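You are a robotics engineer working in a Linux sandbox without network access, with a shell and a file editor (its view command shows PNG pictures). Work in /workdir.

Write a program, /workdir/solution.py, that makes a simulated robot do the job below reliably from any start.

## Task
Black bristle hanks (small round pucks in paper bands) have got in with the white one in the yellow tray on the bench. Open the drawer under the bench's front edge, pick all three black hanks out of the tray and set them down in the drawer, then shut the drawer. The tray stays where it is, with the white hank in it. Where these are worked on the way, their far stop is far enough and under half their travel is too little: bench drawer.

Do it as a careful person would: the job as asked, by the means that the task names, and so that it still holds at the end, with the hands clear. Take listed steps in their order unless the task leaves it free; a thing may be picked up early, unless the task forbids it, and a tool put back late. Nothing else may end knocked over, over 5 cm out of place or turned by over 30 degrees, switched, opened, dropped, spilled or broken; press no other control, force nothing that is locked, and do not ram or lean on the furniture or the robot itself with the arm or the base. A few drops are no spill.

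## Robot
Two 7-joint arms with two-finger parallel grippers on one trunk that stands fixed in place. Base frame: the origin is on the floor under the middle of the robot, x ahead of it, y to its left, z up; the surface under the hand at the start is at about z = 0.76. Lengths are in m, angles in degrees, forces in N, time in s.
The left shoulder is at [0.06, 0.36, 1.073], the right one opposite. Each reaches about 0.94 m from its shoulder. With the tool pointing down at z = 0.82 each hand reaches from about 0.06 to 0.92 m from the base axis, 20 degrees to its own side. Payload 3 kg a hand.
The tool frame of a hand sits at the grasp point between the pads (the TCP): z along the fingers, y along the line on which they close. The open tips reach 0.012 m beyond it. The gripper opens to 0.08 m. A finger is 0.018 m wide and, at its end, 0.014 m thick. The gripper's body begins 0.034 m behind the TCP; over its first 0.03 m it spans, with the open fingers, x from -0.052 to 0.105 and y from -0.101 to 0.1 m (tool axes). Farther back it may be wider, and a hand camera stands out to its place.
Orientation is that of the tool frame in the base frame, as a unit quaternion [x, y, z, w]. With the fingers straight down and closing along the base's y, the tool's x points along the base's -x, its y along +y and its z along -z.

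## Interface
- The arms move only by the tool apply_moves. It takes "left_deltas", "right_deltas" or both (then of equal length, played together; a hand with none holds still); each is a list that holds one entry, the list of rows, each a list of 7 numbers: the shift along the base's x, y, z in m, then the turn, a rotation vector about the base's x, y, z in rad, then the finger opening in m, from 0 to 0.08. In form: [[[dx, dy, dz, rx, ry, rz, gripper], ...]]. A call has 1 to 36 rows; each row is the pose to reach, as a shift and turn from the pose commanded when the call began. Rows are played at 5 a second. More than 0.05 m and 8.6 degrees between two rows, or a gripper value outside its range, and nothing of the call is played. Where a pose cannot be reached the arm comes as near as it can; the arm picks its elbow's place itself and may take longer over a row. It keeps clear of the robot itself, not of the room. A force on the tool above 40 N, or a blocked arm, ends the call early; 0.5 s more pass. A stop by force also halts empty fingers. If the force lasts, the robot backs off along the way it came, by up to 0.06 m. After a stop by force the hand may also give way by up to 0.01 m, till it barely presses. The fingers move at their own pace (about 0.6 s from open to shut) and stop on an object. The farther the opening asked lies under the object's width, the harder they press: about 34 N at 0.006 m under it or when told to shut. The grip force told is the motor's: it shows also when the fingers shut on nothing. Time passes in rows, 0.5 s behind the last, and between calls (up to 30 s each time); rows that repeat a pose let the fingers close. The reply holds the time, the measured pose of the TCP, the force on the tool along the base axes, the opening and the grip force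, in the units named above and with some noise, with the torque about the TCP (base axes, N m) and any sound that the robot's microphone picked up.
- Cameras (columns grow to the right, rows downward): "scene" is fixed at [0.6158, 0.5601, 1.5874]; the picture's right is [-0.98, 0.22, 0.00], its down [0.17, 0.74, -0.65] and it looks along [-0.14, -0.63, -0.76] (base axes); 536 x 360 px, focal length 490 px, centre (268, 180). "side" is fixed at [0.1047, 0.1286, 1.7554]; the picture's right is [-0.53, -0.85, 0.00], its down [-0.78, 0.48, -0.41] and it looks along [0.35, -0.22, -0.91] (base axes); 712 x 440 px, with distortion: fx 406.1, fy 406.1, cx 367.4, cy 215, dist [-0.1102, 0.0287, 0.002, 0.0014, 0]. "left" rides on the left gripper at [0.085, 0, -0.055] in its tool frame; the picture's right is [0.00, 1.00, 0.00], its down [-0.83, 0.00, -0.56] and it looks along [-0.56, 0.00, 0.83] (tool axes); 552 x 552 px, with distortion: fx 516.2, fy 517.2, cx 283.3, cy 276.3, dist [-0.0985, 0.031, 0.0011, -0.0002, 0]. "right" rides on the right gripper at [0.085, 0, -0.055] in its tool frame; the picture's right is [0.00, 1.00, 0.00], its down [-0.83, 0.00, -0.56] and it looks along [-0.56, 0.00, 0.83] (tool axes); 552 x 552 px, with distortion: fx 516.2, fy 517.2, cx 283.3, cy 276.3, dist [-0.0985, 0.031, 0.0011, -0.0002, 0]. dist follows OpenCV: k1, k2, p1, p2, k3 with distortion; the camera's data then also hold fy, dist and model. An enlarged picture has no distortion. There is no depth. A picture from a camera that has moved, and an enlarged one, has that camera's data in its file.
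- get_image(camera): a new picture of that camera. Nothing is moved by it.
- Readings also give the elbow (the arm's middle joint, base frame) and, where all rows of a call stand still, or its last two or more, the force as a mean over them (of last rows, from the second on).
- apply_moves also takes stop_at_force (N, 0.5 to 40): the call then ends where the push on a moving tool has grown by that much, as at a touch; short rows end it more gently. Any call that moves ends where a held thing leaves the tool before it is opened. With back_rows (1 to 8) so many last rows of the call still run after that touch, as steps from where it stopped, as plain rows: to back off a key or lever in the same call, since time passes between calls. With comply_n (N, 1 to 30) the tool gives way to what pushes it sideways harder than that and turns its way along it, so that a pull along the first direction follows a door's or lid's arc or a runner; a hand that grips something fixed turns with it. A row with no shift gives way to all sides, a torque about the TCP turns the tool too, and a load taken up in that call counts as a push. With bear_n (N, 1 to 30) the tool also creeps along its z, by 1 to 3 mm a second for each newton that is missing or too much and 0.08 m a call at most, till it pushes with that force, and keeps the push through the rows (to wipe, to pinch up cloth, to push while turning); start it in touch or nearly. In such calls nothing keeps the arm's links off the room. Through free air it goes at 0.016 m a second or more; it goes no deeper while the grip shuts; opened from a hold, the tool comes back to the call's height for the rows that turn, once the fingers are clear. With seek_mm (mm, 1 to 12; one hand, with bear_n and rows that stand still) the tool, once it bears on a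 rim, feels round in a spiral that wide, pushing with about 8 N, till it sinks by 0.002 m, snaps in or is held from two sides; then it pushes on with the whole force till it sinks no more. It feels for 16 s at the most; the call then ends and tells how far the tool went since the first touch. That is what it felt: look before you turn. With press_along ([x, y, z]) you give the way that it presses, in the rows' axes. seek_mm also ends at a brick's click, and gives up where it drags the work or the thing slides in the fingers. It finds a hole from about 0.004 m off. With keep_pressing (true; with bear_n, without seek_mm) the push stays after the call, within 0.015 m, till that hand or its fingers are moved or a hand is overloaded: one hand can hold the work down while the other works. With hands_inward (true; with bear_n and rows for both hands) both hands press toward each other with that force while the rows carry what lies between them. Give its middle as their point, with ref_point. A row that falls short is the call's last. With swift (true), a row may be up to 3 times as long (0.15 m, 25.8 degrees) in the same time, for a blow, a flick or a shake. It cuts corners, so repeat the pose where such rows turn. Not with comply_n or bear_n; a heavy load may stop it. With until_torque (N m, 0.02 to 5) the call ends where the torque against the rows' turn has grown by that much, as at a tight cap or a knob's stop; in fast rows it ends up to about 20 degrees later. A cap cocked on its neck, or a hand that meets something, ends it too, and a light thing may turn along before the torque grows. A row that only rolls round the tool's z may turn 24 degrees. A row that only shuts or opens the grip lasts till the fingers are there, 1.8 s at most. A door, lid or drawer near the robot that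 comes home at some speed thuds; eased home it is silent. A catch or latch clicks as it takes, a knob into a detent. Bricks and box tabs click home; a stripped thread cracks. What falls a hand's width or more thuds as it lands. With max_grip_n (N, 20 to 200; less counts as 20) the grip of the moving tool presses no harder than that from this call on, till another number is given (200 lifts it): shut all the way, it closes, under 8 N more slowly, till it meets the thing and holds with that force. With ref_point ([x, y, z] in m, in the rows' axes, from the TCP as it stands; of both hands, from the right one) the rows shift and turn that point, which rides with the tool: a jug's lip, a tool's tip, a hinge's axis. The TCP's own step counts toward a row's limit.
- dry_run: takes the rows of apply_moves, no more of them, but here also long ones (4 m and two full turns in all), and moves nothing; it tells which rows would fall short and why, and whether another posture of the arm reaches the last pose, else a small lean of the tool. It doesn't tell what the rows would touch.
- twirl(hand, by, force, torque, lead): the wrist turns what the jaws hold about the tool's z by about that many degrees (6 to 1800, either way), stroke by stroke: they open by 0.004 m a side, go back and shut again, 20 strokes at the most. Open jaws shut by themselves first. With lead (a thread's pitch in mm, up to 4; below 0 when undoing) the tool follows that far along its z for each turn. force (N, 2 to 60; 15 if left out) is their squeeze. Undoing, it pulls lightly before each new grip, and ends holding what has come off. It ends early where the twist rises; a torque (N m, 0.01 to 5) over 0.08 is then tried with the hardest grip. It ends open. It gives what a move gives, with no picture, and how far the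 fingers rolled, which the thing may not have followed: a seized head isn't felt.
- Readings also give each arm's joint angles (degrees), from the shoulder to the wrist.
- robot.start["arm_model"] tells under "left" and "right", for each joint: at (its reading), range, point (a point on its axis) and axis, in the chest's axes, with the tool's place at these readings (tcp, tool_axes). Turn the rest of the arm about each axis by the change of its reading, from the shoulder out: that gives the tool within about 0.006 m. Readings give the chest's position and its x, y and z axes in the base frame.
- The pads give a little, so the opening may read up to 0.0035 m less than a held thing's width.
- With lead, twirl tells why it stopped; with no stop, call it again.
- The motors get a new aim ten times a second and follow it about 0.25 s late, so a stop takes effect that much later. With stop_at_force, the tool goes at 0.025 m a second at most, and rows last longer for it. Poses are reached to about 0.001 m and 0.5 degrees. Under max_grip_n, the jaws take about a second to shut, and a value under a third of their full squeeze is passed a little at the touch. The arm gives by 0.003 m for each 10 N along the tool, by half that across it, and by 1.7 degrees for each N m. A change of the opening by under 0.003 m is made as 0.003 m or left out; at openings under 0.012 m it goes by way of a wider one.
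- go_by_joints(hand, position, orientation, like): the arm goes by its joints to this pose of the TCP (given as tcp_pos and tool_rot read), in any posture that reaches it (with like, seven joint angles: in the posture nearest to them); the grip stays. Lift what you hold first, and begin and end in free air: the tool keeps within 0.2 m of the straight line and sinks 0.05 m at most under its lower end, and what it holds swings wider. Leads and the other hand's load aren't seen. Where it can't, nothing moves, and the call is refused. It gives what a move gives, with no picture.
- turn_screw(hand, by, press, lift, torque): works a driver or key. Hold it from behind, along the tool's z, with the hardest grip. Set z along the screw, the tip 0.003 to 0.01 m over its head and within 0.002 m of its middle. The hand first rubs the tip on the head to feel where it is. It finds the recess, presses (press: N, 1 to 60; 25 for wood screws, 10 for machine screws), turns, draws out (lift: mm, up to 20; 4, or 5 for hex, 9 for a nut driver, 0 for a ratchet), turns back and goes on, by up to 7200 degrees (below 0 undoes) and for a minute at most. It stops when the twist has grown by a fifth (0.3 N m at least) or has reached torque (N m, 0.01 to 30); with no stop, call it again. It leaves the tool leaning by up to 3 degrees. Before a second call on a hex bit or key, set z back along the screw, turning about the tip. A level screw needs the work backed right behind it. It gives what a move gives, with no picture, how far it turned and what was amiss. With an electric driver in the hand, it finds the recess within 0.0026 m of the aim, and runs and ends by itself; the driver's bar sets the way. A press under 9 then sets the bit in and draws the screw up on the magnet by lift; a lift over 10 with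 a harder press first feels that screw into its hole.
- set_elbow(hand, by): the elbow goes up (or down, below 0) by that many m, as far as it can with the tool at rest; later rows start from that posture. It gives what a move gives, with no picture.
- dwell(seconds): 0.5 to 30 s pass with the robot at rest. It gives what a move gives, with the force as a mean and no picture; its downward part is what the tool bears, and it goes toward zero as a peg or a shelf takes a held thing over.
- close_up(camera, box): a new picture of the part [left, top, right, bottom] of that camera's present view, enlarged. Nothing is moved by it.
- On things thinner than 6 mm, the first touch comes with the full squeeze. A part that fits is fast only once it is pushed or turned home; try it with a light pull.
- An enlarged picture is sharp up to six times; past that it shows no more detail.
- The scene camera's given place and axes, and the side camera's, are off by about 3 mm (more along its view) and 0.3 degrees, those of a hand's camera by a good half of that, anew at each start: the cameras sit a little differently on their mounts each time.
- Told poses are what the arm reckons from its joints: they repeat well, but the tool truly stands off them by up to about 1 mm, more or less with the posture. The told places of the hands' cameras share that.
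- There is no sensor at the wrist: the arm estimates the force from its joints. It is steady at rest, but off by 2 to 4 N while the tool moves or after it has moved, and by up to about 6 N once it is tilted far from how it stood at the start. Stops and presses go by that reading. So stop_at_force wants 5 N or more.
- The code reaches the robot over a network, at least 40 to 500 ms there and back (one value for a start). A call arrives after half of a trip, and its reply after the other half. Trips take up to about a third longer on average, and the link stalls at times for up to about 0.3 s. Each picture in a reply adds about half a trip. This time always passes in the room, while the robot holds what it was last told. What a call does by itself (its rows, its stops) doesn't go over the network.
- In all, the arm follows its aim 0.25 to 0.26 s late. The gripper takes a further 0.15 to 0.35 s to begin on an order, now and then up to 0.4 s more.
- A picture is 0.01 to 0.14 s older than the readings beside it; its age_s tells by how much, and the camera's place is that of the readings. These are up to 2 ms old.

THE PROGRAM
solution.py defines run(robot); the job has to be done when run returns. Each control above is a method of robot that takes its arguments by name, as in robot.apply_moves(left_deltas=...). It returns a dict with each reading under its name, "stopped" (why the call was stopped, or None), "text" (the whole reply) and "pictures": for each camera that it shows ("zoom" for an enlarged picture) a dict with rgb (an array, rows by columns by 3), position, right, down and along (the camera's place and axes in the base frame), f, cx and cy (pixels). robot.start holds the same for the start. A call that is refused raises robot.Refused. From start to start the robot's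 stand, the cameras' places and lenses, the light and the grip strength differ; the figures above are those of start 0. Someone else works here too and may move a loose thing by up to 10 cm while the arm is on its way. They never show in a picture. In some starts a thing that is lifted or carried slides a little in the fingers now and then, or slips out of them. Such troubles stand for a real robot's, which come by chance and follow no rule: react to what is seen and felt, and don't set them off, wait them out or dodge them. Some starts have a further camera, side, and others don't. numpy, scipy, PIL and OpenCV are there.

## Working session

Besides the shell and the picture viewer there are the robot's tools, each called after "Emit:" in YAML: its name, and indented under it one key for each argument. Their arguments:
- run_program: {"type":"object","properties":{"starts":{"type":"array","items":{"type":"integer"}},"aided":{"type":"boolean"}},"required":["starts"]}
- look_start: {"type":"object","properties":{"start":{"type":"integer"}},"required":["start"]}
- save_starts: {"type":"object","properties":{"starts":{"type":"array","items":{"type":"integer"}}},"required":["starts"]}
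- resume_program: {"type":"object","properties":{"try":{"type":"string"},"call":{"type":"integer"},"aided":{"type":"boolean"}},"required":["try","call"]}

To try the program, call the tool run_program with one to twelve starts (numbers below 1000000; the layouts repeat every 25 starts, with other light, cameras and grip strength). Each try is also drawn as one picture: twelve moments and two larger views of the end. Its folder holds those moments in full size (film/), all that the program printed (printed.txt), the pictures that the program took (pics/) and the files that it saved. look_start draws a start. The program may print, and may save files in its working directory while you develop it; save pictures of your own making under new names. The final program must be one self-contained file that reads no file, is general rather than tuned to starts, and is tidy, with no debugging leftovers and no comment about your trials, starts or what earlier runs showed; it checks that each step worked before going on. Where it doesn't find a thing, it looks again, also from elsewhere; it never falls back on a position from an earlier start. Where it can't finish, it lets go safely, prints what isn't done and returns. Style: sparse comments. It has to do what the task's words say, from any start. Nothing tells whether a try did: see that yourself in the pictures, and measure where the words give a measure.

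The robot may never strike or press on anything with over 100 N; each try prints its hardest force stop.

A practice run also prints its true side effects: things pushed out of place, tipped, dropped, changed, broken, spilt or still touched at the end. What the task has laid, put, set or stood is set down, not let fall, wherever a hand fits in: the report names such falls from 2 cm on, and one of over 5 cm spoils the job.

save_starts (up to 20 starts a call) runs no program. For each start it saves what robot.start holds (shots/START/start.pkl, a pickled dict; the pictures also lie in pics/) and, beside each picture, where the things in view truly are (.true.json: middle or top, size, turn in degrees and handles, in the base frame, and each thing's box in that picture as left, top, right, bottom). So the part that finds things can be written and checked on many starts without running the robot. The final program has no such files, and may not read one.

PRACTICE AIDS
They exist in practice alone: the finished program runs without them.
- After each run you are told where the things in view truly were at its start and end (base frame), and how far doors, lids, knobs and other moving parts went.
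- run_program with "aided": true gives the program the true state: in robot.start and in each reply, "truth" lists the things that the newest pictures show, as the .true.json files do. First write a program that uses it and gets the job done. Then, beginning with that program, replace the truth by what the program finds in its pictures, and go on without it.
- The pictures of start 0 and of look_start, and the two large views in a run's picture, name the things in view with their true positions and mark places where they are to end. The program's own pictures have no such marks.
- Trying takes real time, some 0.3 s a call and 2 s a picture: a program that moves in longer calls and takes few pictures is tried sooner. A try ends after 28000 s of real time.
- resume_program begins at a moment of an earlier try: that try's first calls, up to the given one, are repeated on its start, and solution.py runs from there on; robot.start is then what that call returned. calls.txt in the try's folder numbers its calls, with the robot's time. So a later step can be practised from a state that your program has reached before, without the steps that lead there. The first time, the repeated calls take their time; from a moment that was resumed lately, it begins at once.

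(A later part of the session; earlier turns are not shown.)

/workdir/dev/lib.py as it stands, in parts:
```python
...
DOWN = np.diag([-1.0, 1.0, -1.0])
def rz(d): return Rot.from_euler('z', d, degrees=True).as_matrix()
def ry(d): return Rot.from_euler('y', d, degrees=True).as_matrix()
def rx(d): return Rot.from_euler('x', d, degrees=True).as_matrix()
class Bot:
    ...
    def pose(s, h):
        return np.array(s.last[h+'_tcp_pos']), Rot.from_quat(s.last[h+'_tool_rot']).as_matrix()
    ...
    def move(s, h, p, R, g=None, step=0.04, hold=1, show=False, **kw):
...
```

Emit:
run_program:
  starts: [3]
  aided: true

```text
start 3: the program ran to its end; ended at 30 s after 30 calls; force stops 0; side effects: none; picture: runs/004_start3/film.png
truly, at the start (base frame, m): bench drawer middle [0.658, -0.07, 0.669], slid to 0.0 (shut 0.0, open 0.25); black bristle hank middle [0.705, -0.056, 0.778], turned -90.0 degrees; black bristle hank middle [0.705, 0.028, 0.778], turned -90.0 degrees; black bristle hank middle [0.805, -0.056, 0.778], turned -90.0 degrees; paper band middle [0.705, 0.028, 0.778], turned -90.0 degrees; paper band middle [0.705, -0.056, 0.778], turned -90.0 degrees; yellow hank tray middle [0.753, -0.014, 0.782], turned -90.0 degrees; bristle hank middle [0.805, 0.028, 0.778], turned -90.0 degrees; paper band middle [0.805, 0.028, 0.778], turned -90.0 degrees; paper band middle [0.805, -0.056, 0.778], turned -90.0 degrees; taped feeder weight middle [0.995, 0.215, 1.162], slid to 0.0494 (shut 0.05, open 0.158); black feeder lever middle [0.922, 0.264, 0.831], turned to -0.0 degrees (shut 0.0, open 8.0); dotted arm cloth middle [0.86, -0.292, 0.766], its own corners [[0.797, -0.159, 0.763], [0.825, -0.431, 0.763], [0.83, -0.432, 0.769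], [0.803, -0.161, 0.769]], 53% lying open; bristle hank middle [0.85, 0.322, 0.774], turned -20.0 degrees; paper band middle [0.85, 0.322, 0.774], turned -20.0 degrees
truly, at the end (base frame, m): bench drawer middle [0.658, -0.07, 0.669], slid to 0.0 (shut 0.0, open 0.25); black bristle hank middle [0.705, -0.056, 0.778], turned -90.0 degrees; black bristle hank middle [0.705, 0.028, 0.778], turned -90.0 degrees; black bristle hank middle [0.805, -0.056, 0.778], turned -90.0 degrees; paper band middle [0.705, -0.056, 0.778], turned -90.0 degrees; paper band middle [0.705, 0.028, 0.778], turned -90.0 degrees; yellow hank tray middle [0.753, -0.014, 0.782], turned -90.0 degrees; paper band middle [0.805, -0.056, 0.778], turned -90.0 degrees; bristle hank middle [0.805, 0.028, 0.778], turned -90.0 degrees; paper band middle [0.805, 0.028, 0.778], turned -90.0 degrees; bristle hank middle [0.85, 0.322, 0.774], turned -20.0 degrees; paper band middle [0.85, 0.322, 0.774], turned -20.0 degrees; bristle hank middle [0.868, 0.385, 0.774], turned -90.0 degrees; paper band middle [0.868, 0.385, 0.774], turned -90.0 degrees; black feeder lever middle [0.922, 0.264, 0.831], turned to -0.0 degrees (shut 0.0, open 8.0); picker slide middle [0.987, 0.23, 0.804], slid to -0.0 (shut 0.0, open 0.022)
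truly, parts that move: bench drawer slides from 0 (shut) to 250 (open) mm: 0 at the start, 0 to 0 on the way, 0 at the end; taped feeder weight slides from 50 (shut) to 158 (open) mm: 49.4 at the start, 49.4 to 49.4 on the way, 49.4 at the end; black feeder lever turns from 0 (shut) to 8 (open) degrees: -0 at the start, -0 to -0 on the way, -0 at the end; picker slide slides from 0 (shut) to 22 (open) mm: -0 at the start, -0 to -0 on the way, -0 at the end
0.778], 'size': [0.052, 0.051, 0.028], 'yaw': -90.0, 'tilt': 0, 'foot_top_z': [0.764, 0.792]}, {'name': 'black bristle hank', 'centre': [0.705, 0.028, 0.778], 'size': [0.052, 0.051, 0.028], 'yaw': -90.0, 'tilt': 0, 'foot_top_z': [0.764, 0.792]}, {'name': 'black bristle hank', 'centre': [0.805, -0.056, 0.778], 'size': [0.052, 0.051, 0.028], 'yaw': -90.0, 'tilt': 0, 'foot_top_z': [0.764, 0.792]}, {'name': 'paper band', 'centre': [0.705, -0.056, 0.778], 'size': [0.055, 0.054, 0.022], 'yaw': -90.0, 'tilt': 0, 'foot_top_z': [0.767, 0.789]}, {'name': 'paper band', 'centre': [0.705, 0.028, 0.778], 'size': [0.055, 0.054, 0.022], 'yaw': -90.0, 'tilt': 0, 'foot_top_z': [0.767, 0.789]}, {'name': 'yellow hank tray', 'centre': [0.753, -0.014, 0.782], 'size': [0.19, 0.22, 0.045], 'yaw': -90.0, 'tilt': 0, 'foot_top_z': [0.76, 0.805]}, {'name': 'paper band', 'centre': [0.805, -0.056, 0.778], 'size': [0.055, 0.054, 0.022], 'yaw': -90.0, 'tilt': 0, 'foot_top_z': [0.767, 0.789]}, {'name': 'bristle hank', 'centre': [0.85, 0.322, 0.774], 'size': [0.052, 0.051, 0.028], 'yaw': -20.0, 'tilt': 0, 'foot_top_z': [0.76, 0.788]}, {'name': 'paper band', 'centre': [0.85, 0.322, 0.774], 'size': [0.055, 0.054, 0.022], 'yaw': -20.0, 'tilt': 0, 'foot_top_z': [0.763, 0.785]}, {'name': 'paper band', 'centre': [0.805, 0.028, 0.778], 'size': [0.055, 0.054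, 0.022], 'yaw': -90.0, 'tilt': 0, 'foot_top_z': [0.767, 0.789]}, {'name': 'bristle hank', 'centre': [0.805, 0.028, 0.778], 'size': [0.052, 0.051, 0.028], 'yaw': -90.0, 'tilt': 0, 'foot_top_z': [0.764, 0.792]}, {'name': 'dotted arm cloth', 'centre': [0.86, -0.292, 0.766], 'corners': [[0.921, -0.425, 0.763], [0.893, -0.15, 0.763], [0.797, -0.159, 0.763], [0.825, -0.431, 0.763]], 'top_z': 0.771, 'own_corners': [[0.797, -0.159, 0.763], [0.825, -0.431, 0.763], [0.83, -0.432, 0.769], [0.803, -0.161, 0.769]], 'lies_open': 0.53}], 'pictures': {}}
move right [ 0.45 -0.2   0.95] err [-0.001   0.0003 -0.0004] 0.0 F [-0.5, 2.5, 0.3] w 0.0801 q [3.9, -11.0, 19.0, 150.6, 5.6, 40.0, 18.3] stop None t 19.3
move right [ 0.66 -0.05  0.92] err [-0.0002 -0.0002 -0.0006] 0.11 F [-1.0, -0.8, 0.1] w 0.0801 q [11.8, 32.8, 18.0, 96.7, -12.1, 52.6, 34.6] stop None t 21.8
move left [0.6  0.25 0.95] err [ 0.0005  0.0002 -0.0004] 0.3 F [-1.6, -0.1, 1.0] w 0.0801 q [15.0, 9.7, -3.5, 125.3, 0.7, 45.2, -78.9] stop None t 26.6
move left [0.66 0.25 0.86] err [0.     0.0005 0.0002] 0.26 F [-1.5, 2.9, 1.4] w 0.0801 q [-8.2, 31.4, 9.7, 111.6, 54.1, 52.4, -130.3] stop None t 29.5
```

```bash
cd /workdir; ls runs/004_start3 runs/004_start3/pics; cut -c1-600 runs/004_start3/printed.txt | head -150; cat runs/004_start3/calls.txt | cut -c1-150 | head -40
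```

```text
runs/004_start3:
calls.txt
film
film.png
pics
printed.txt
solution.py

runs/004_start3/pics:
000_left.json
000_left.png
000_right.json
000_right.png
000_scene.json
000_scene.png
000_side.json
000_side.png
003_right.json
003_right.png
006_right.json
006_right.png
007_zoom.json
007_zoom.png
008_scene.json
008_scene.png
009_side.json
009_side.png
011_right.json
011_right.png
028_right.json
028_right.png
029_scene.json
029_scene.png
031_left.json
031_left.png
034_left.json
034_left.png
<class 'list'>
move left [0.5  0.33 1.05] err [-0.0008  0.      0.    ] 0.0 F [-0.6, 1.2, 0.6] w 0.0801 q [8.9, -17.1, -4.8, 140.4, -1.7, 56.6, 5.2] stop None t 2.1
t: 2.1
left_tcp_pos: [0.4992, 0.33, 1.05]
left_tool_rot: [0.0, 1.0, 0.0, 0.0]
left_wrist_force: [-0.6, 1.2, 0.6]
left_ft_torque: [-0.19, -0.3, -0.02]
left_width: 0.0801
left_grip_force: 0.0
left_joint angles: [8.9, -17.1, -4.8, 140.4, -1.7, 56.6, 5.2]
left_elbow: [0.047, 0.3689, 1.3991]
right_tcp_pos: [0.5787, -0.2785, 1.0697]
right_tool_rot: [0.0, 1.0, 0.0, 0.0]
right_wrist_force: [-2.2, 2.3, -0.3]
right_ft_torque: [-0.16, -0.22, 0.0]
right_width: 0.0801
right_grip_force: 0.0
right_joint angles: [5.8, -3.7, 3.0, 123.1, 0.3, 60.6, 8.8]
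right_elbow: [0.121, -0.349, 1.394]
left joints allow a turn about the tool's z of: [260.0, -120.0]
chest position: [-0.0001, 0.0002, 1.0731]
chest axes: [[1.0, 0.0001, 0.0], [-0.0001, 1.0, 0.0], [0.0, 0.0, 1.0]]
['stopped', 'text', 't', 'left_tcp_pos', 'left_tool_rot', 'left_wrist_force', 'left_ft_torque', 'left_width', 'left_grip_force', 'left_joint angles', 'left_elbow', 'right_tcp_pos', 'right_tool_rot', 'right_wrist_force', 'right_ft_torque', 'right_width', 'right_grip_force', 'right_joint angles', 'right_elbow', "left joints allow a turn about the tool's z of", 'chest position', 'chest axes', 'truth', 'pictures'] []
move right [ 0.45 -0.07  0.95] err [-0.0001  0.0002  0.0003] 0.0 F [-0.6, 1.0, 1.0] w 0.0801 q [18.6, -0.3, 18.1, 138.6, 0.1, 41.7, 36.6] stop None t 4.6
taken
['stopped', 'text', 'taken', 'truth', 'pictures']
move right [ 0.42 -0.07  0.8 ] err [-0.0001 -0.0006  0.0002] 0.11 F [-1.7, -0.3, 0.7] w 0.0801 q [23.0, 18.9, 13.4, 143.5, -13.6, 18.5, 48.8] stop None t 7.2
1.93 times; it has an f, cx and cy of its own {'position': array([ 0.3342, -0.0699,  0.8545]), 'right': array([-2.e-04,  1.e+00,  1.e-04]), 'down': array([8.272e-01, 2.000e-04, 5.619e-01]), 'along': array([ 5.619e-01,  2.000e-04, -8.272e-01]), 'f': 998.3, 'cx': 282.5, 'cy': 348.4, 'age_s': 0.125, 'rgb': (552, 552, 3)}
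move right [ 0.42 -0.2   0.76] err [ 0.0007  0.0001 -0.0001] 0.11 F [0.4, 1.0, 1.0] w 0.0801 q [13.8, 20.6, 5.8, 153.5, -18.6, 6.3, 37.9] stop None t 11.6
45 90 0.5 every row is in reach
45 90 0.25 right hand would fall short: row 6, 7 (row 6: the arm would meet the robot's body; short by 0.034 m and 14.0 degrees; no clear posture reaches the last pose from here)
45 -90 0.5 every row is in reach
45 -90 0.25 right hand would fall short: row 6, 7 (row 6: the arm would meet the robot's body; short by 0.033 m and 14.0 degrees; no clear posture reaches the last pose from here)
60 90 0.5 every row is in reach
60 90 0.25 right hand would fall short: row 5, 6, 7 (row 5: the arm would meet the robot's body; short by 0.005 m and 2.0 degrees; no clear posture reaches the last pose from here)
60 -90 0.5 right hand would fall short: row 7 (row 7: joint 2, 5 at its end (1 is at the shoulder); short by 0.019 m and 11.0 degrees; another posture of the arm reaches the last pose)
60 -90 0.25 right hand would fall short: row 5, 6, 7 (row 5: the arm would meet the robot's body; short by 0.035 m and 15.0 degrees; no clear posture reaches the last pose from here)
75 90 0.5 every row is in reach
75 90 0.25 right hand would fall short: row 6, 7, 8 (row 6: the arm would meet the robot's body; short by 0.013 m and 6.0 degrees; no clear posture reaches the last pose from here)
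75 -90 0.5 right hand would fall short: row 5, 6, 7, 8 (row 5: joint 2, 5 at its end (1 is at the shoulder); short by 0.01 m and 7.0 degrees; another posture of the arm reaches the last pose)
75 -90 0.25 right hand would fall short: row 4, 5, 6, 7, 8 (row 4: the arm would meet the robot's body; short by 0.01 m and 5.0 degrees; no clear posture reaches the last pose from here)
{'stopped': None, 'text': "right hand would fall short: row 4, 5, 6, 7, 8 (row 4: the arm would meet the robot's body; short by 0.01 m and 5.0 degrees; no clear posture reaches the last pose from here)", 'right hand would fall short': "row 4, 5, 6, 7, 8 (row 4: the arm would meet the robot's body; short by 0.01 m and 5.0 degrees; no clear posture reaches the last pose from here)", 'truth': [{'name': 'bench drawer', 'centre': [0.658, -0.07, 0.669], 'handles': [[0.502, -0.07, 0.68]], 'moves': 'slides', 'axis': [-1.0, 0.0, 0.0], 'now': 0.0, 'shut_open': [0.0, 0.25]}, {'name': 'black bristle hank'
move right [ 0.45 -0.2   0.95] err [-0.001   0.0003 -0.0004] 0.0 F [-0.5, 2.5, 0.3] w 0.0801 q [3.9, -11.0, 19.0, 150.6, 5.6, 40.0, 18.3] stop None t 19.3
move right [ 0.66 -0.05  0.92] err [-0.0002 -0.0002 -0.0006] 0.11 F [-1.0, -0.8, 0.1] w 0.0801 q [11.8, 32.8, 18.0, 96.7, -12.1, 52.6, 34.6] stop None t 21.8
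move left [0.6  0.25 0.95] err [ 0.0005  0.0002 -0.0004] 0.3 F [-1.6, -0.1, 1.0] w 0.0801 q [15.0, 9.7, -3.5, 125.3, 0.7, 45.2, -78.9] stop None t 26.6
move left [0.66 0.25 0.86] err [0.     0.0005 0.0002] 0.26 F [-1.5, 2.9, 1.4] w 0.0801 q [-8.2, 31.4, 9.7, 111.6, 54.1, 52.4, -130.3] stop None t 29.5
1 2.1 s apply_moves
2 4.6 s apply_moves
3 5.1 s get_image
4 7.2 s apply_moves
5 7.6 s get_image
6 8.2 s close_up
7 8.8 s get_image
8 9.5 s get_image
9 11.6 s apply_moves
10 12.0 s get_image
11 12.6 s dry_run
12 13.1 s dry_run
13 13.5 s dry_run
14 13.9 s dry_run
15 14.3 s dry_run
16 14.7 s dry_run
17 15.1 s dry_run
18 15.5 s dry_run
19 15.9 s dry_run
20 16.3 s dry_run
21 16.8 s dry_run
22 17.2 s dry_run
23 19.3 s apply_moves
24 21.8 s apply_moves
25 22.2 s get_image
26 22.8 s get_image
27 26.6 s apply_moves
28 27.0 s get_image
29 29.5 s apply_moves
30 29.9 s get_image
```

```bash
cd /workdir; cat > dev/mont.py <<'E'
import sys, cv2, numpy as np
out=sys.argv[1]; cols=int(sys.argv[2]); H=int(sys.argv[3]); ims=[]
for f in sys.argv[4:]:
    im=cv2.imread(f); im=cv2.resize(im,(int(im.shape[1]*H/im.shape[0]),H),interpolation=cv2.INTER_AREA if im.shape[0]>H else cv2.INTER_CUBIC)
    cv2.putText(im,'/'.join(f.split('/')[-3:]).replace('pics/','').replace('.png',''),(4,16),0,0.5,(0,255,255),1); ims.append(im)
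rows=[np.hstack(ims[i:i+cols]) for i in range(0,len(ims),cols)]
W=max(r.shape[1] for r in rows)
cv2.imwrite(out,np.vstack([np.pad(r,((0,0),(0,W-r.shape[1]),(0,0))) for r in rows]))
E
cd runs/004_start3/pics; python3 /workdir/dev/mont.py /workdir/dev/m.png 3 552 003_right.png 006_right.png 011_right.png 028_right.png 031_left.png 034_left.png;  python3 /workdir/dev/mont.py /workdir/dev/m2.png 2 500 008_scene.png 009_side.png 029_scene.png 007_zoom.png
```

```text
(no output)
```

View /workdir/dev/m.png

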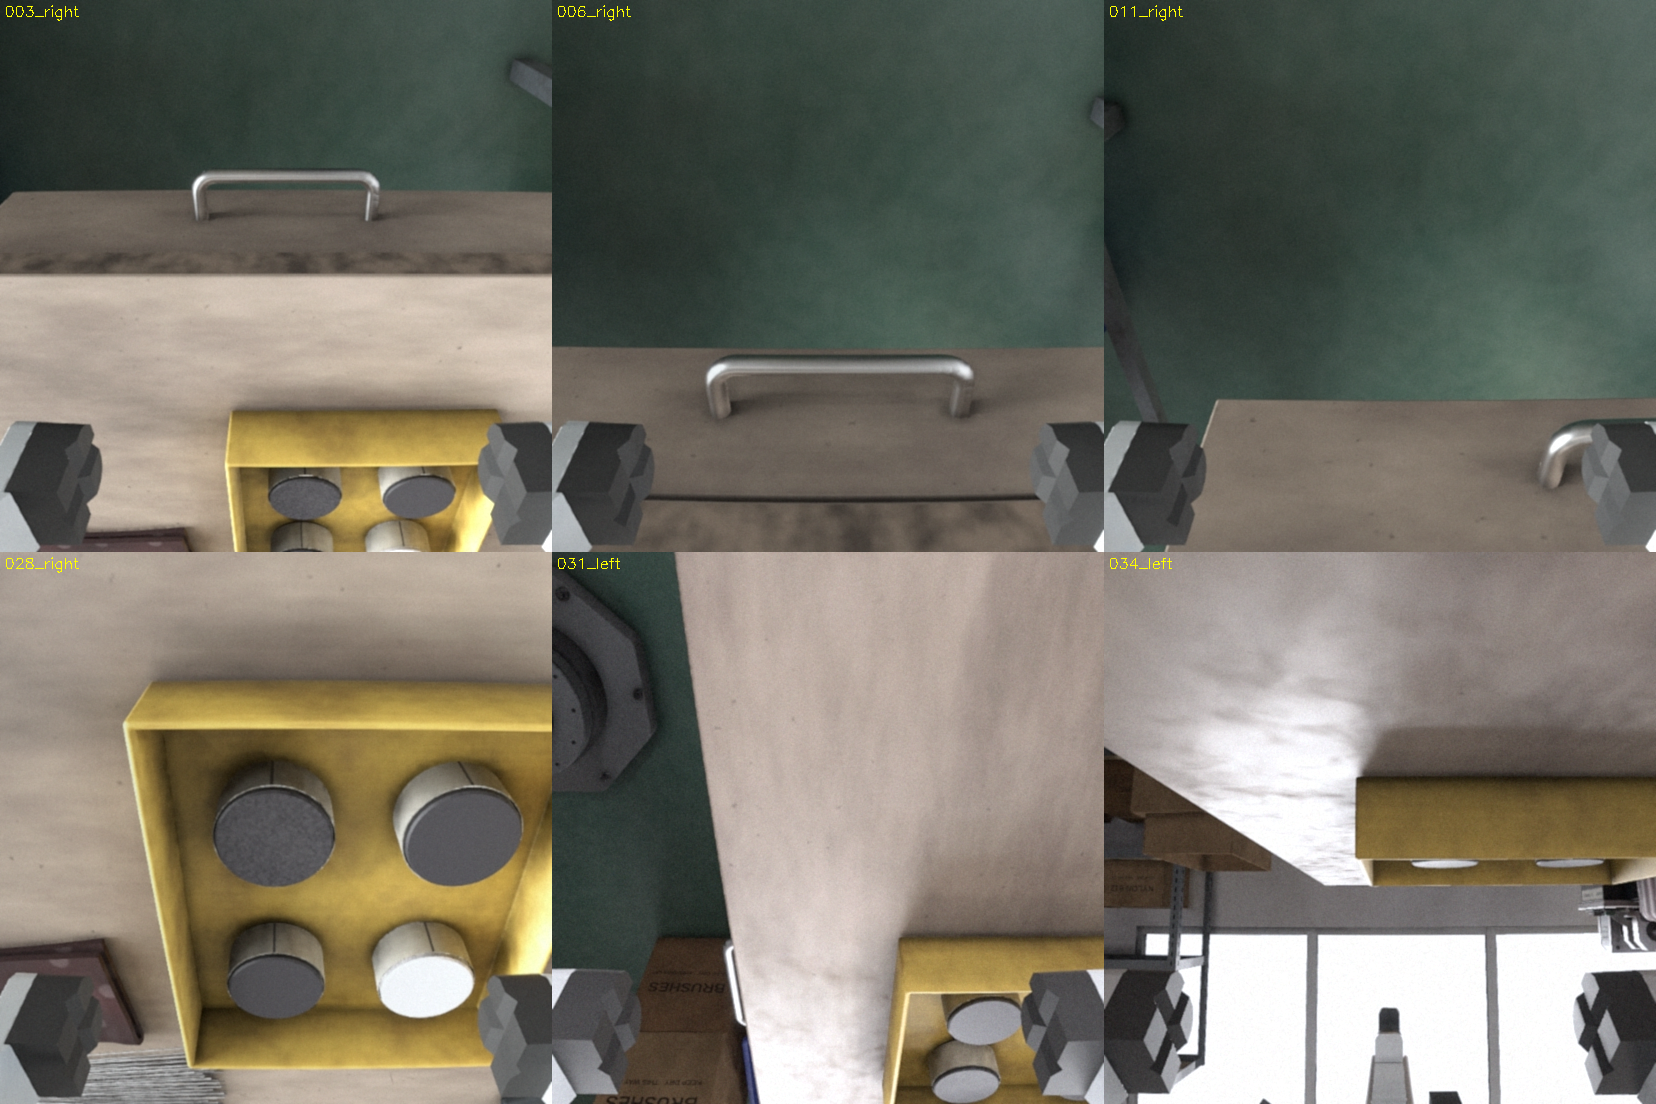

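View /workdir/dev/m2.png

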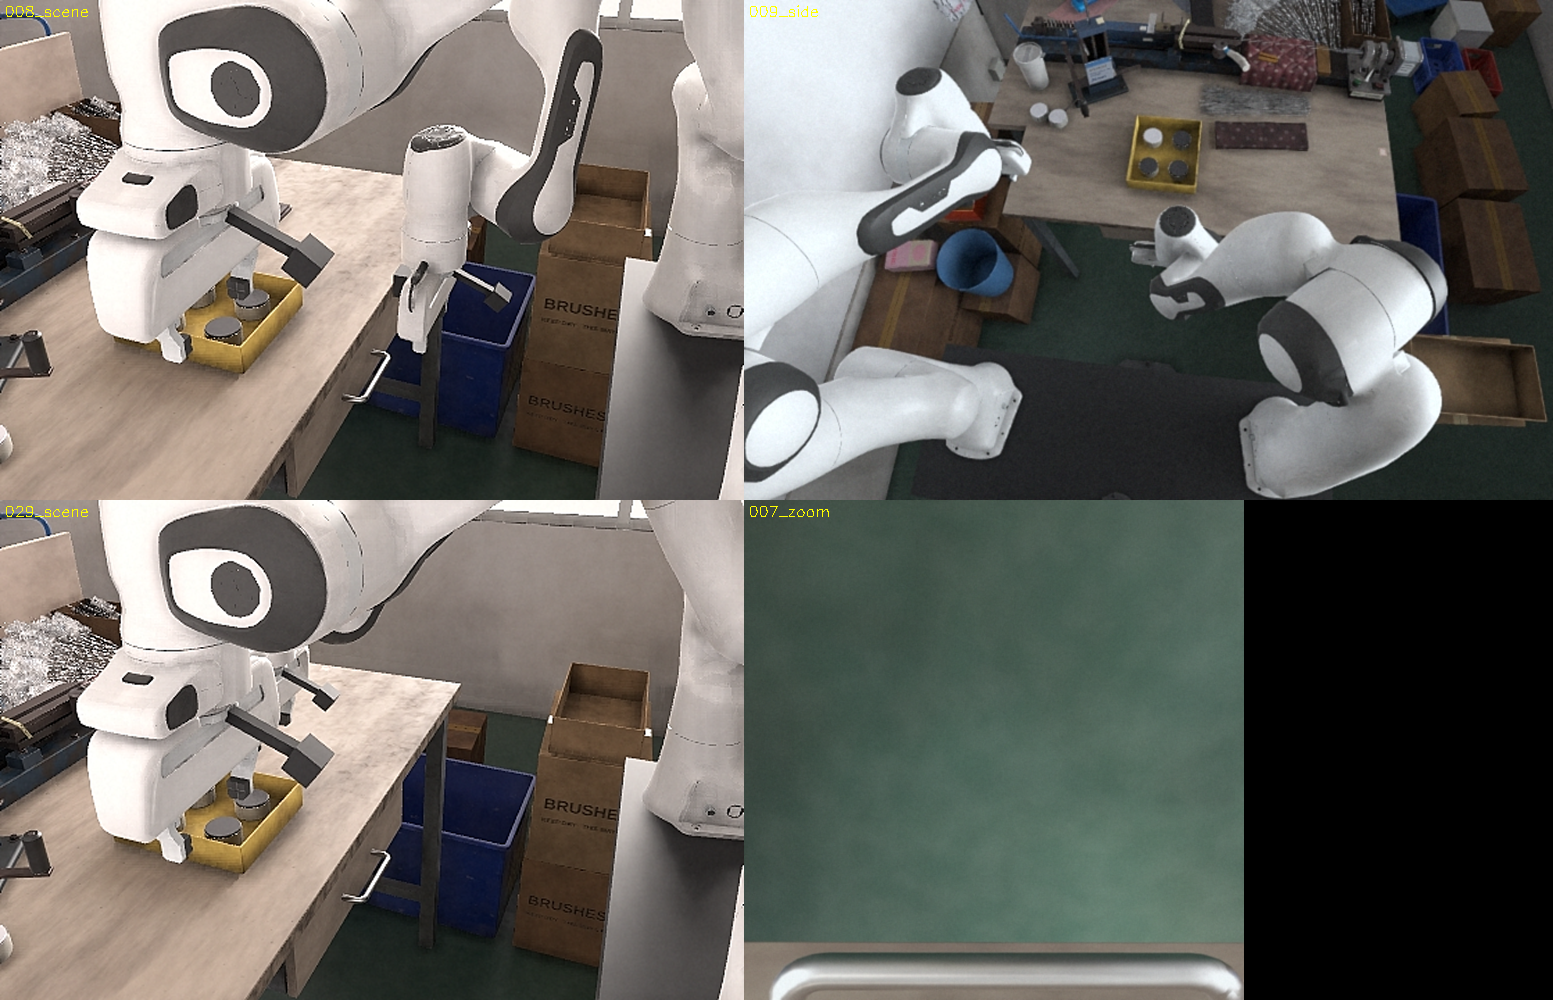

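```bash
cd /workdir; cat > dev/geo.py <<'E'
import numpy as np, cv2, json
def load(p):
    d=json.load(open(p+'.json')); d['rgb']=cv2.imread(p+'.png')[:,:,::-1].copy(); return d
def K(c): return np.array([[c['f'],0,c['cx']],[0,c.get('fy',c['f']),c['cy']],[0,0,1.]])
def A(c): return np.array([c['right'],c['down'],c['along']],float)
def rays(c,uv):
    n=cv2.undistortPoints(np.array(uv,float).reshape(-1,1,2),K(c),np.array(c.get('dist',[0]*5),float)).reshape(-1,2)
    return np.c_[n,np.ones(len(n))]@A(c)
def hit(c,uv,ax,val):
    d=rays(c,uv); o=np.array(c['position']); return o+d*((val-o[ax])/d[:,ax])[:,None]
def tri(*pairs):
    M=np.zeros((3,3)); b=np.zeros(3)
    for c,uv in pairs:
        d=rays(c,[uv])[0]; d/=np.linalg.norm(d); P=np.eye(3)-np.outer(d,d); M+=P; b+=P@np.array(c['position'])
    return np.linalg.solve(M,b)
def proj(c,P):
    q=(np.array(P,float).reshape(-1,3)-c['position'])@A(c).T
    return cv2.projectPoints(q,np.zeros(3),np.zeros(3),K(c),np.array(c.get('dist',[0]*5),float))[0].reshape(-1,2)
E
cd dev; python3 -c "
from geo import *
np.set_printoptions(precision=4,suppress=True)
P='../runs/004_start3/pics/'
a=load(P+'003_right'); b=load(P+'006_right'); c=load(P+'011_right'); d=load(P+'028_right')
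print('bench edge',hit(a,[[283,275],[20,274]],2,0.76))
print('bar',tri((a,(286,176)),(b,(288,364))))
print('post L',tri((a,(202,220)),(b,(169,415)),(c,(446,486))))
print('post R',tri((a,(371,220)),(b,(408,415))))
print('front bottom corner',tri((a,(13,192)),(c,(114,400))))
print('front top edge', hit(b,[[288,497]],0,0.535))
print('tray', hit(d,[[125,171],[189,516]],2,0.805),hit(d,[[152,130]],2,0.76), hit(a,[[225,465],[232,410]],2,0.805))
print('hank',hit(d,[[214,280],[334,280],[274,234],[274,333]],2,0.792))
s=load(P+'009_side'); k=440/500
print('plate', hit(s,[[(950-744)*k,347*k],[(1260-744)*k,385*k]],2,0.74))
"

```

```text
bench edge [[ 0.5293 -0.0696  0.76  ]
 [ 0.5285 -0.2235  0.76  ]]
bar [ 0.5039 -0.0676  0.6777]
post L [ 0.5353 -0.1271  0.6822]
post R [ 0.5351 -0.0074  0.6821]
front bottom corner [ 0.5341 -0.286   0.6339]
front top edge [[ 0.535  -0.0678  0.7272]]
tray [[ 0.644  -0.1052  0.805 ]
 [ 0.8612 -0.1057  0.805 ]] [[ 0.6441 -0.1054  0.76  ]] [[ 0.6436 -0.1063  0.805 ]
 [ 0.5919 -0.0988  0.805 ]]
hank [[ 0.6995 -0.0792  0.792 ]
 [ 0.6995 -0.0277  0.792 ]
 [ 0.6769 -0.0533  0.792 ]
 [ 0.7291 -0.0538  0.792 ]]
plate [[ 0.1518  0.4802  0.74  ]
 [ 0.1547 -0.3101  0.74  ]]
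```

```bash
cd /workdir; cat > dev/ex2.py <<'E'
def path_rows(b, h, poses, g):
    p0,R0 = b.pose(h)
    return [[*map(float,np.array(p)-p0), *map(float,Rot.from_matrix(R@R0.T).as_rotvec()), g] for p,R in poses]
def run(robot):
    b = Bot(robot)
    H = np.array([0.502,-0.07,0.68])
    b.move('left', [0.55,0.25,1.07], DOWN)
    b.move('left', [0.55,0.20,1.07], rx(-56)@rz(-90)@DOWN)
    b.move('right', [0.55,-0.05,0.97], DOWN, g=0.066)
    robot.get_image(camera='left')
    b.move('right', [0.55,-0.05,0.97], rz(90)@DOWN)
    robot.get_image(camera='left')
    robot.close_up(camera='left', box=[160,100,400,340])
    b.move('right', [0.55,-0.05,0.97], rz(0)@DOWN)
    b.move('left', [0.55,0.25,1.07], DOWN)
    b.move('left', [0.45,0.42,1.05], DOWN)
    b.move('right', [0.44,-0.10,0.85], DOWN, g=0.03)
    def O(t, roll, psi=0):
        return ry(-t)@rx(psi)@rz(roll)@DOWN
    for y in (-0.07, 0.03):
      for roll in (90,-90):
        for psi in (0,20):
          for t1 in (52,40,30):
            poses=[([0.44,y,0.80],O(25,roll/2,psi)),([0.46,y,0.72],O(52,roll,psi)),([0.502,y,0.68],O(52,roll,psi))]
            for k in range(1,13):
                poses.append(([0.502-0.021*k,y,0.68],O(52+(t1-52)*min(1,k/8),roll,psi)))
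            print(y,roll,psi,t1,robot.dry_run(right_deltas=[path_rows(b,'right',poses,0.03)])['text'])
    R=O(52,90)
    z=R[:,2]
    b.move('right', H-0.05*z, R)
    robot.get_image(camera='right')
    b.move('right', H-0.002*z, R, step=0.01, stop_at_force=10, show=True)
    robot.get_image(camera='right')
    robot.get_image(camera='scene')
    b.move('right', H-0.002*z, R, g=0.0, max_grip_n=30, show=True)
    for k in range(1,7):
        R=O(52+(30-52)*min(1,k/4),90)
        b.move('right', H-0.002*R[:,2]-[0.04*k,0,0], R, step=0.01)
    robot.get_image(camera='scene')
    robot.get_image(camera='side')
    p,R=b.pose('right')
    b.move('right', p, R, g=0.03)
    b.move('right', p-0.06*R[:,2], R)
    b.move('right', [0.35,-0.07,0.9], DOWN, g=0.08)
    robot.get_image(camera='right')
    b.move('right', [0.40,-0.07,1.0], ry(30)@DOWN)
    robot.get_image(camera='right')
    b.move('right', [0.35,-0.2,0.9], ry(15)@DOWN)
    robot.get_image(camera='right')
    robot.get_image(camera='scene')
E
cat dev/lib.py dev/ex2.py > solution.py
```

```text
(no output)
```

Emit:
run_program:
  starts: [3]
  aided: true

```text
start 3: the program ran to its end; ended at 71 s after 58 calls; force stops 0; side effects: none; picture: runs/005_start3/film.png
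truly, at the start (base frame, m): bench drawer middle [0.658, -0.07, 0.669], slid to 0.0 (shut 0.0, open 0.25); black bristle hank middle [0.705, -0.056, 0.778], turned -90.0 degrees; black bristle hank middle [0.705, 0.028, 0.778], turned -90.0 degrees; black bristle hank middle [0.805, -0.056, 0.778], turned -90.0 degrees; paper band middle [0.705, 0.028, 0.778], turned -90.0 degrees; paper band middle [0.705, -0.056, 0.778], turned -90.0 degrees; yellow hank tray middle [0.753, -0.014, 0.782], turned -90.0 degrees; bristle hank middle [0.805, 0.028, 0.778], turned -90.0 degrees; paper band middle [0.805, 0.028, 0.778], turned -90.0 degrees; paper band middle [0.805, -0.056, 0.778], turned -90.0 degrees; taped feeder weight middle [0.995, 0.215, 1.162], slid to 0.0494 (shut 0.05, open 0.158); black feeder lever middle [0.922, 0.264, 0.831], turned to -0.0 degrees (shut 0.0, open 8.0); dotted arm cloth middle [0.86, -0.292, 0.766], its own corners [[0.797, -0.159, 0.763], [0.825, -0.431, 0.763], [0.83, -0.432, 0.769], [0.803, -0.161, 0.769]], 53% lying open; bristle hank middle [0.85, 0.322, 0.774], turned -20.0 degrees; paper band middle [0.85, 0.322, 0.774], turned -20.0 degrees
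truly, at the end (base frame, m): bench drawer middle [0.488, -0.07, 0.669], slid to 0.1695 (shut 0.0, open 0.25); black bristle hank middle [0.705, -0.056, 0.778], turned -90.0 degrees; bench drawer's inside top [0.54, -0.07, 0.648], turned -90.0 degrees; black bristle hank middle [0.705, 0.028, 0.778], turned -90.0 degrees; black bristle hank middle [0.805, -0.056, 0.778], turned -90.0 degrees; hex key middle [0.631, -0.172, 0.65], turned -80.0 degrees; bristle hank middle [0.63, -0.06, 0.662], turned 10.0 degrees; paper band middle [0.63, -0.06, 0.662], turned 10.0 degrees; paper band middle [0.705, -0.056, 0.778], turned -90.0 degrees; bristle hank middle [0.53, 0.08, 0.662], turned 60.0 degrees; paper band middle [0.53, 0.08, 0.662], turned 60.0 degrees; paper band middle [0.705, 0.028, 0.778], turned -90.0 degrees
truly, parts that move: bench drawer slides from 0 (shut) to 250 (open) mm: 0 at the start, 0 to 189.4 on the way, 169.5 at the end; taped feeder weight slides from 50 (shut) to 158 (open) mm: 49.4 at the start, 49.4 to 49.4 on the way, 49.4 at the end; black feeder lever turns from 0 (shut) to 8 (open) degrees: -0 at the start, -0 to -0 on the way, -0 at the end
p_force: 30.5
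right_joint angles: [52.0, 45.7, -11.0, 124.0, -132.6, 39.0, 86.5]
right_elbow: [0.2461, -0.1471, 1.2361]
right joints allow a turn about the tool's z of: [90.0, -360.0]
chest position: [-0.0002, 0.0001, 1.0731]
chest axes: [[1.0, 0.0, 0.0001], [0.0, 1.0, 0.0], [-0.0001, 0.0, 1.0]]
['stopped', 'text', 't', 'left_tcp_pos', 'left_tool_rot', 'left_wrist_force', 'left_ft_torque', 'left_width', 'left_grip_force', 'left_joint angles', 'left_elbow', 'right_tcp_pos', 'right_tool_rot', 'right_wrist_force', 'right_ft_torque', 'right_width', 'right_grip_force', 'right_joint angles', 'right_elbow', "right joints allow a turn about the tool's z of", 'chest position', 'chest axes', 'truth', 'pictures'] []
move right [ 0.4605 -0.07    0.6814] err [ 0.0031 -0.0003  0.0008] 0.5 F [8.9, 1.3, 7.2] w 0.0099 q [51.9, 42.8, -9.3, 127.7, -130.9, 35.5, 85.3] stop None t 47.5
move right [ 0.4207 -0.07    0.6815] err [ 0.0003 -0.0003  0.001 ] 0.13 F [8.5, -0.4, 8.8] w 0.0099 q [52.8, 40.1, -8.3, 131.5, -128.9, 31.1, 84.8] stop None t 49.6
move right [ 0.3808 -0.07    0.6816] err [-0.0001  0.      0.0011] 0.29 F [8.7, -4.0, 13.6] w 0.0099 q [52.8, 38.0, -6.4, 134.8, -126.6, 28.0, 83.7] stop None t 51.7
move right [ 0.341  -0.07    0.6817] err [-0.0001 -0.0001  0.0009] 0.16 F [8.4, -5.5, 17.2] w 0.0099 q [53.9, 36.6, -5.6, 137.3, -124.8, 23.4, 83.6] stop None t 53.6
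move right [ 0.301  -0.07    0.6817] err [ 0.0112 -0.0002  0.0009] 0.16 F [8.5, -3.6, 19.5] w 0.0099 q [55.3, 35.5, -3.5, 140.3, -123.3, 25.8, 85.2] stop None t 55.3
move right [ 0.261  -0.07    0.6817] err [ 0.0511 -0.0002  0.0009] 0.16 F [8.2, -3.6, 20.2] w 0.0099 q [55.2, 35.5, -3.5, 140.3, -123.4, 25.7, 85.2] stop None t 56.4
move right [ 0.3121 -0.0702  0.6826] err [-0.0001  0.      0.    ] 0.27 F [1.5, 1.9, 3.3] w 0.0298 q [55.2, 35.5, -3.5, 140.3, -123.4, 25.7, 85.0] stop None t 59.8
move right [ 0.2822 -0.0702  0.7346] err [ 0.0263  0.0004 -0.0482] 0.55 F [0.6, 1.0, 0.7] w 0.0298 q [55.2, 34.6, -3.2, 141.0, -123.0, 25.6, 85.4] stop None t 60.9
move right [ 0.35 -0.07  0.9 ] err [-0.0009 -0.0001  0.0006] 0.58 F [-0.3, 1.6, -0.5] w 0.0796 q [37.8, -5.3, 7.5, 154.6, 1.5, 30.2, 44.0] stop None t 64.4
move right [ 0.4  -0.07  1.  ] err [0.0013 0.     0.0003] 0.37 F [-2.6, 0.2, 0.5] w 0.0796 q [33.3, 2.7, 0.3, 124.4, 16.3, 79.4, 26.5] stop None t 66.9
move right [ 0.35 -0.2   0.9 ] err [-0.0005  0.0002  0.0001] 0.17 F [-1.2, 1.0, 1.0] w 0.0796 q [28.6, -11.8, -2.2, 158.9, 8.5, 46.9, 20.0] stop None t 69.7
```

```bash
cd /workdir; grep -E "^(move|-?0\.0)" runs/005_start3/printed.txt | cut -c1-260 | head -40; ls runs/005_start3/pics | grep png | tr '\n' ' '; cd runs/005_start3/pics; python3 /workdir/dev/mont.py /workdir/dev/m.png 3 552 $(ls *left.png *zoom.png *right.png | grep -v ^000 | sort);  python3 /workdir/dev/mont.py /workdir/dev/m2.png 2 500 $(ls *scene.png *side.png | grep -v ^000 | sort)
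```

```text
move left [0.55 0.25 1.07] err [-0.0003 -0.0001  0.0001] 0.0 F [1.0, 0.8, 0.9] w 0.0801 q [12.9, -7.6, -0.2, 127.5, 0.0, 60.0, 12.7] stop None t 1.8
move left [0.55 0.2  1.07] err [0.     0.0003 0.0002] 0.28 F [0.5, 2.1, 1.8] w 0.0801 q [28.5, -4.4, -26.0, 131.8, 61.7, 67.0, -121.5] stop None t 5.5
move right [ 0.55 -0.05  0.97] err [-0.0005  0.0004  0.0004] 0.0 F [-0.6, 0.0, -0.1] w 0.066 q [18.8, 12.4, 14.1, 118.6, -3.9, 49.5, 35.1] stop None t 8.1
move right [ 0.55 -0.05  0.97] err [ 0.0004 -0.0001 -0.0002] 0.16 F [0.0, 1.1, 0.4] w 0.066 q [10.1, 13.2, 23.0, 118.4, -6.8, 49.7, -53.0] stop None t 12.3
move right [ 0.55 -0.05  0.97] err [ 0.0001 -0.0001 -0.0004] 0.16 F [-0.8, 2.0, -0.1] w 0.066 q [18.9, 12.4, 13.8, 118.6, -3.7, 49.4, 34.8] stop None t 17.1
move left [0.55 0.25 1.07] err [ 0.0002  0.     -0.0005] 0.47 F [-0.2, 0.9, -0.4] w 0.0801 q [12.2, -7.4, 0.4, 127.3, 0.4, 60.3, 12.6] stop None t 20.8
move left [0.45 0.42 1.05] err [-0.0001  0.     -0.0001] 0.38 F [0.7, -0.6, 0.8] w 0.0801 q [4.2, -26.3, -12.3, 148.2, -6.6, 57.4, -3.3] stop None t 22.9
move right [ 0.44 -0.1   0.85] err [-0.0002 -0.0001  0.0003] 0.41 F [-0.1, 1.1, 2.2] w 0.0299 q [20.1, 10.1, 13.4, 145.1, -6.3, 25.2, 39.1] stop None t 25.0
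-0.07 90 0 52 right hand would fall short: row 12, 13, 14, 15 (row 12: the arm would meet the robot's body; short by 0.004 m and 0.0 degrees; no clear posture reaches the last pose from here)
-0.07 90 0 40 right hand would fall short: row 13, 14, 15 (row 13: the arm would meet the robot's body; short by 0.024 m and 0.0 degrees; no clear posture reaches the last pose from here)
-0.07 90 0 30 right hand would fall short: row 13, 14, 15 (row 13: the arm would meet the robot's body; short by 0.017 m and 0.0 degrees; no clear posture reaches the last pose from here)
-0.07 90 20 52 right hand would fall short: row 3, 4, 13, 14, 15 (row 3: joint 5 at its end (1 is at the shoulder); short by 0.059 m and 0.0 degrees; no clear posture reaches the last pose from here)
-0.07 90 20 40 right hand would fall short: row 3, 4, 5, 6, 13, 14, 15 (row 3: joint 5 at its end (1 is at the shoulder); short by 0.059 m and 0.0 degrees; no clear posture reaches the last pose from here)
-0.07 90 20 30 right hand would fall short: row 3, 4, 5, 6, 7, 13, 14, 15 (row 3: joint 5 at its end (1 is at the shoulder); short by 0.059 m and 0.0 degrees; no clear posture reaches the last pose from here)
-0.07 -90 0 52 right hand would fall short: row 8, 9, 10, 11, 12, 13, 14, 15 (row 8: the arm would meet the robot's body; short by 0.021 m and 0.0 degrees; no clear posture reaches the last pose from here)
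-0.07 -90 0 40 right hand would fall short: row 13, 14, 15 (row 13: the arm would meet the robot's body; short by 0.021 m and 0.0 degrees; no clear posture reaches the last pose from here)
-0.07 -90 0 30 right hand would fall short: row 13, 14, 15 (row 13: the arm would meet the robot's body; short by 0.011 m and 0.0 degrees; no clear posture reaches the last pose from here)
-0.07 -90 20 52 right hand would fall short: row 2, 3, 4, 5, 6, 7, 8, 9, 10, 11, 12, 13, 14, 15 (row 2: joint 5 at its end (1 is at the shoulder); short by 0.031 m and 16.0 degrees; no clear posture reaches the last pose from here)
-0.07 -90 20 40 right hand would fall short: row 2, 3, 4, 5, 6, 7, 8, 9, 10, 11, 12, 13, 14, 15 (row 2: joint 5 at its end (1 is at the shoulder); short by 0.031 m and 16.0 degrees; no clear posture reaches the last pose from here)
-0.07 -90 20 30 right hand would fall short: row 2, 3, 4, 5, 6, 7, 8, 9, 10, 11, 12, 13, 14, 15 (row 2: joint 5 at its end (1 is at the shoulder); short by 0.031 m and 16.0 degrees; no clear posture reaches the last pose from here)
0.03 90 0 52 right hand would fall short: row 12, 13, 14, 15 (row 12: the arm would meet the robot's body; short by 0.004 m and 0.0 degrees; no clear posture reaches the last pose from here)
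0.03 90 0 40 right hand would fall short: row 13, 14, 15 (row 13: the arm would meet the robot's body; short by 0.024 m and 0.0 degrees; no clear posture reaches the last pose from here)
0.03 90 0 30 right hand would fall short: row 13, 14, 15 (row 13: the arm would meet the robot's body; short by 0.017 m and 0.0 degrees; no clear posture reaches the last pose from here)
0.03 90 20 52 right hand would fall short: row 13, 14, 15 (row 13: the arm would meet the robot's body; short by 0.021 m and 0.0 degrees; no clear posture reaches the last pose from here)
0.03 90 20 40 right hand would fall short: row 13, 14, 15 (row 13: the arm would meet the robot's body; short by 0.018 m and 0.0 degrees; no clear posture reaches the last pose from here)
0.03 90 20 30 right hand would fall short: row 13, 14, 15 (row 13: the arm would meet the robot's body; short by 0.013 m and 0.0 degrees; no clear posture reaches the last pose from here)
0.03 -90 0 52 right hand would fall short: row 7, 8, 9, 10, 11, 12, 13, 14, 15 (row 7: the arm would meet the robot's body; short by 0.011 m and 0.0 degrees; no clear posture reaches the last pose from here)
0.03 -90 0 40 right hand would fall short: row 9, 13, 14, 15 (row 9: the arm would meet the robot's body; short by 0.021 m and 1.0 degrees; no clear posture reaches the last pose from here)
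0.03 -90 0 30 right hand would fall short: row 13, 14, 15 (row 13: the arm would meet the robot's body; short by 0.011 m and 0.0 degrees; no clear posture reaches the last pose from here)
0.03 -90 20 52 right hand would fall short: row 3, 4, 5, 6, 7, 8, 9, 10, 11, 12, 13, 14, 15 (row 3: joint 2, 5 at its end (1 is at the shoulder); short by 0.05 m and 1.0 degrees; no clear posture reaches the last pose from here)
0.03 -90 20 40 right hand would fall short: row 3, 4, 5, 8, 9, 10, 11, 12, 13, 14, 15 (row 3: joint 2, 5 at its end (1 is at the shoulder); short by 0.05 m and 1.0 degrees; no clear posture reaches the last pose from here)
0.03 -90 20 30 right hand would fall short: row 3, 4, 12, 13, 14, 15 (row 3: joint 2, 5 at its end (1 is at the shoulder); short by 0.05 m and 1.0 degrees; no clear posture reaches the last pose from here)
move right [ 0.4626 -0.07    0.7108] err [0.0006 0.0004 0.0003] 0.37 F [2.6, 0.5, 1.8] w 0.0299 q [54.1, 38.5, -10.0, 131.9, -130.3, 40.4, 85.8] stop None t 38.6
move right [ 0.5004 -0.07    0.6812] err [-0.0005 -0.0003 -0.    ] 0.24 F [1.7, 1.2, 2.1] w 0.0299 q [51.9, 45.6, -11.0, 124.0, -132.5, 38.6, 86.4] stop None t 42.3
move right [ 0.5004 -0.07    0.6812] err [ 0.0002 -0.0004  0.0006] 0.32 F [0.5, 1.2, 4.1] w 0.0099 q [52.0, 45.7, -11.0, 124.0, -132.6, 39.0, 86.5] stop None t 45.3
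move right [ 0.4605 -0.07    0.6814] err [ 0.0031 -0.0003  0.0008] 0.5 F [8.9, 1.3, 7.2] w 0.0099 q [51.9, 42.8, -9.3, 127.7, -130.9, 35.5, 85.3] stop None t 47.5
move right [ 0.4207 -0.07    0.6815] err [ 0.0003 -0.0003  0.001 ] 0.13 F [8.5, -0.4, 8.8] w 0.0099 q [52.8, 40.1, -8.3, 131.5, -128.9, 31.1, 84.8] stop None t 49.6
move right [ 0.3808 -0.07    0.6816] err [-0.0001  0.      0.0011] 0.29 F [8.7, -4.0, 13.6] w 0.0099 q [52.8, 38.0, -6.4, 134.8, -126.6, 28.0, 83.7] stop None t 51.7
move right [ 0.341  -0.07    0.6817] err [-0.0001 -0.0001  0.0009] 0.16 F [8.4, -5.5, 17.2] w 0.0099 q [53.9, 36.6, -5.6, 137.3, -124.8, 23.4, 83.6] stop None t 53.6
move right [ 0.301  -0.07    0.6817] err [ 0.0112 -0.0002  0.0009] 0.16 F [8.5, -3.6, 19.5] w 0.0099 q [55.3, 35.5, -3.5, 140.3, -123.3, 25.8, 85.2] stop None t 55.3
000_left.png 000_right.png 000_scene.png 000_side.png 005_left.png 008_left.png 009_zoom.png 043_right.png 045_right.png 046_scene.png 056_scene.png 057_side.png 062_right.png 064_right.png 067_right.png 068_scene.png 
```

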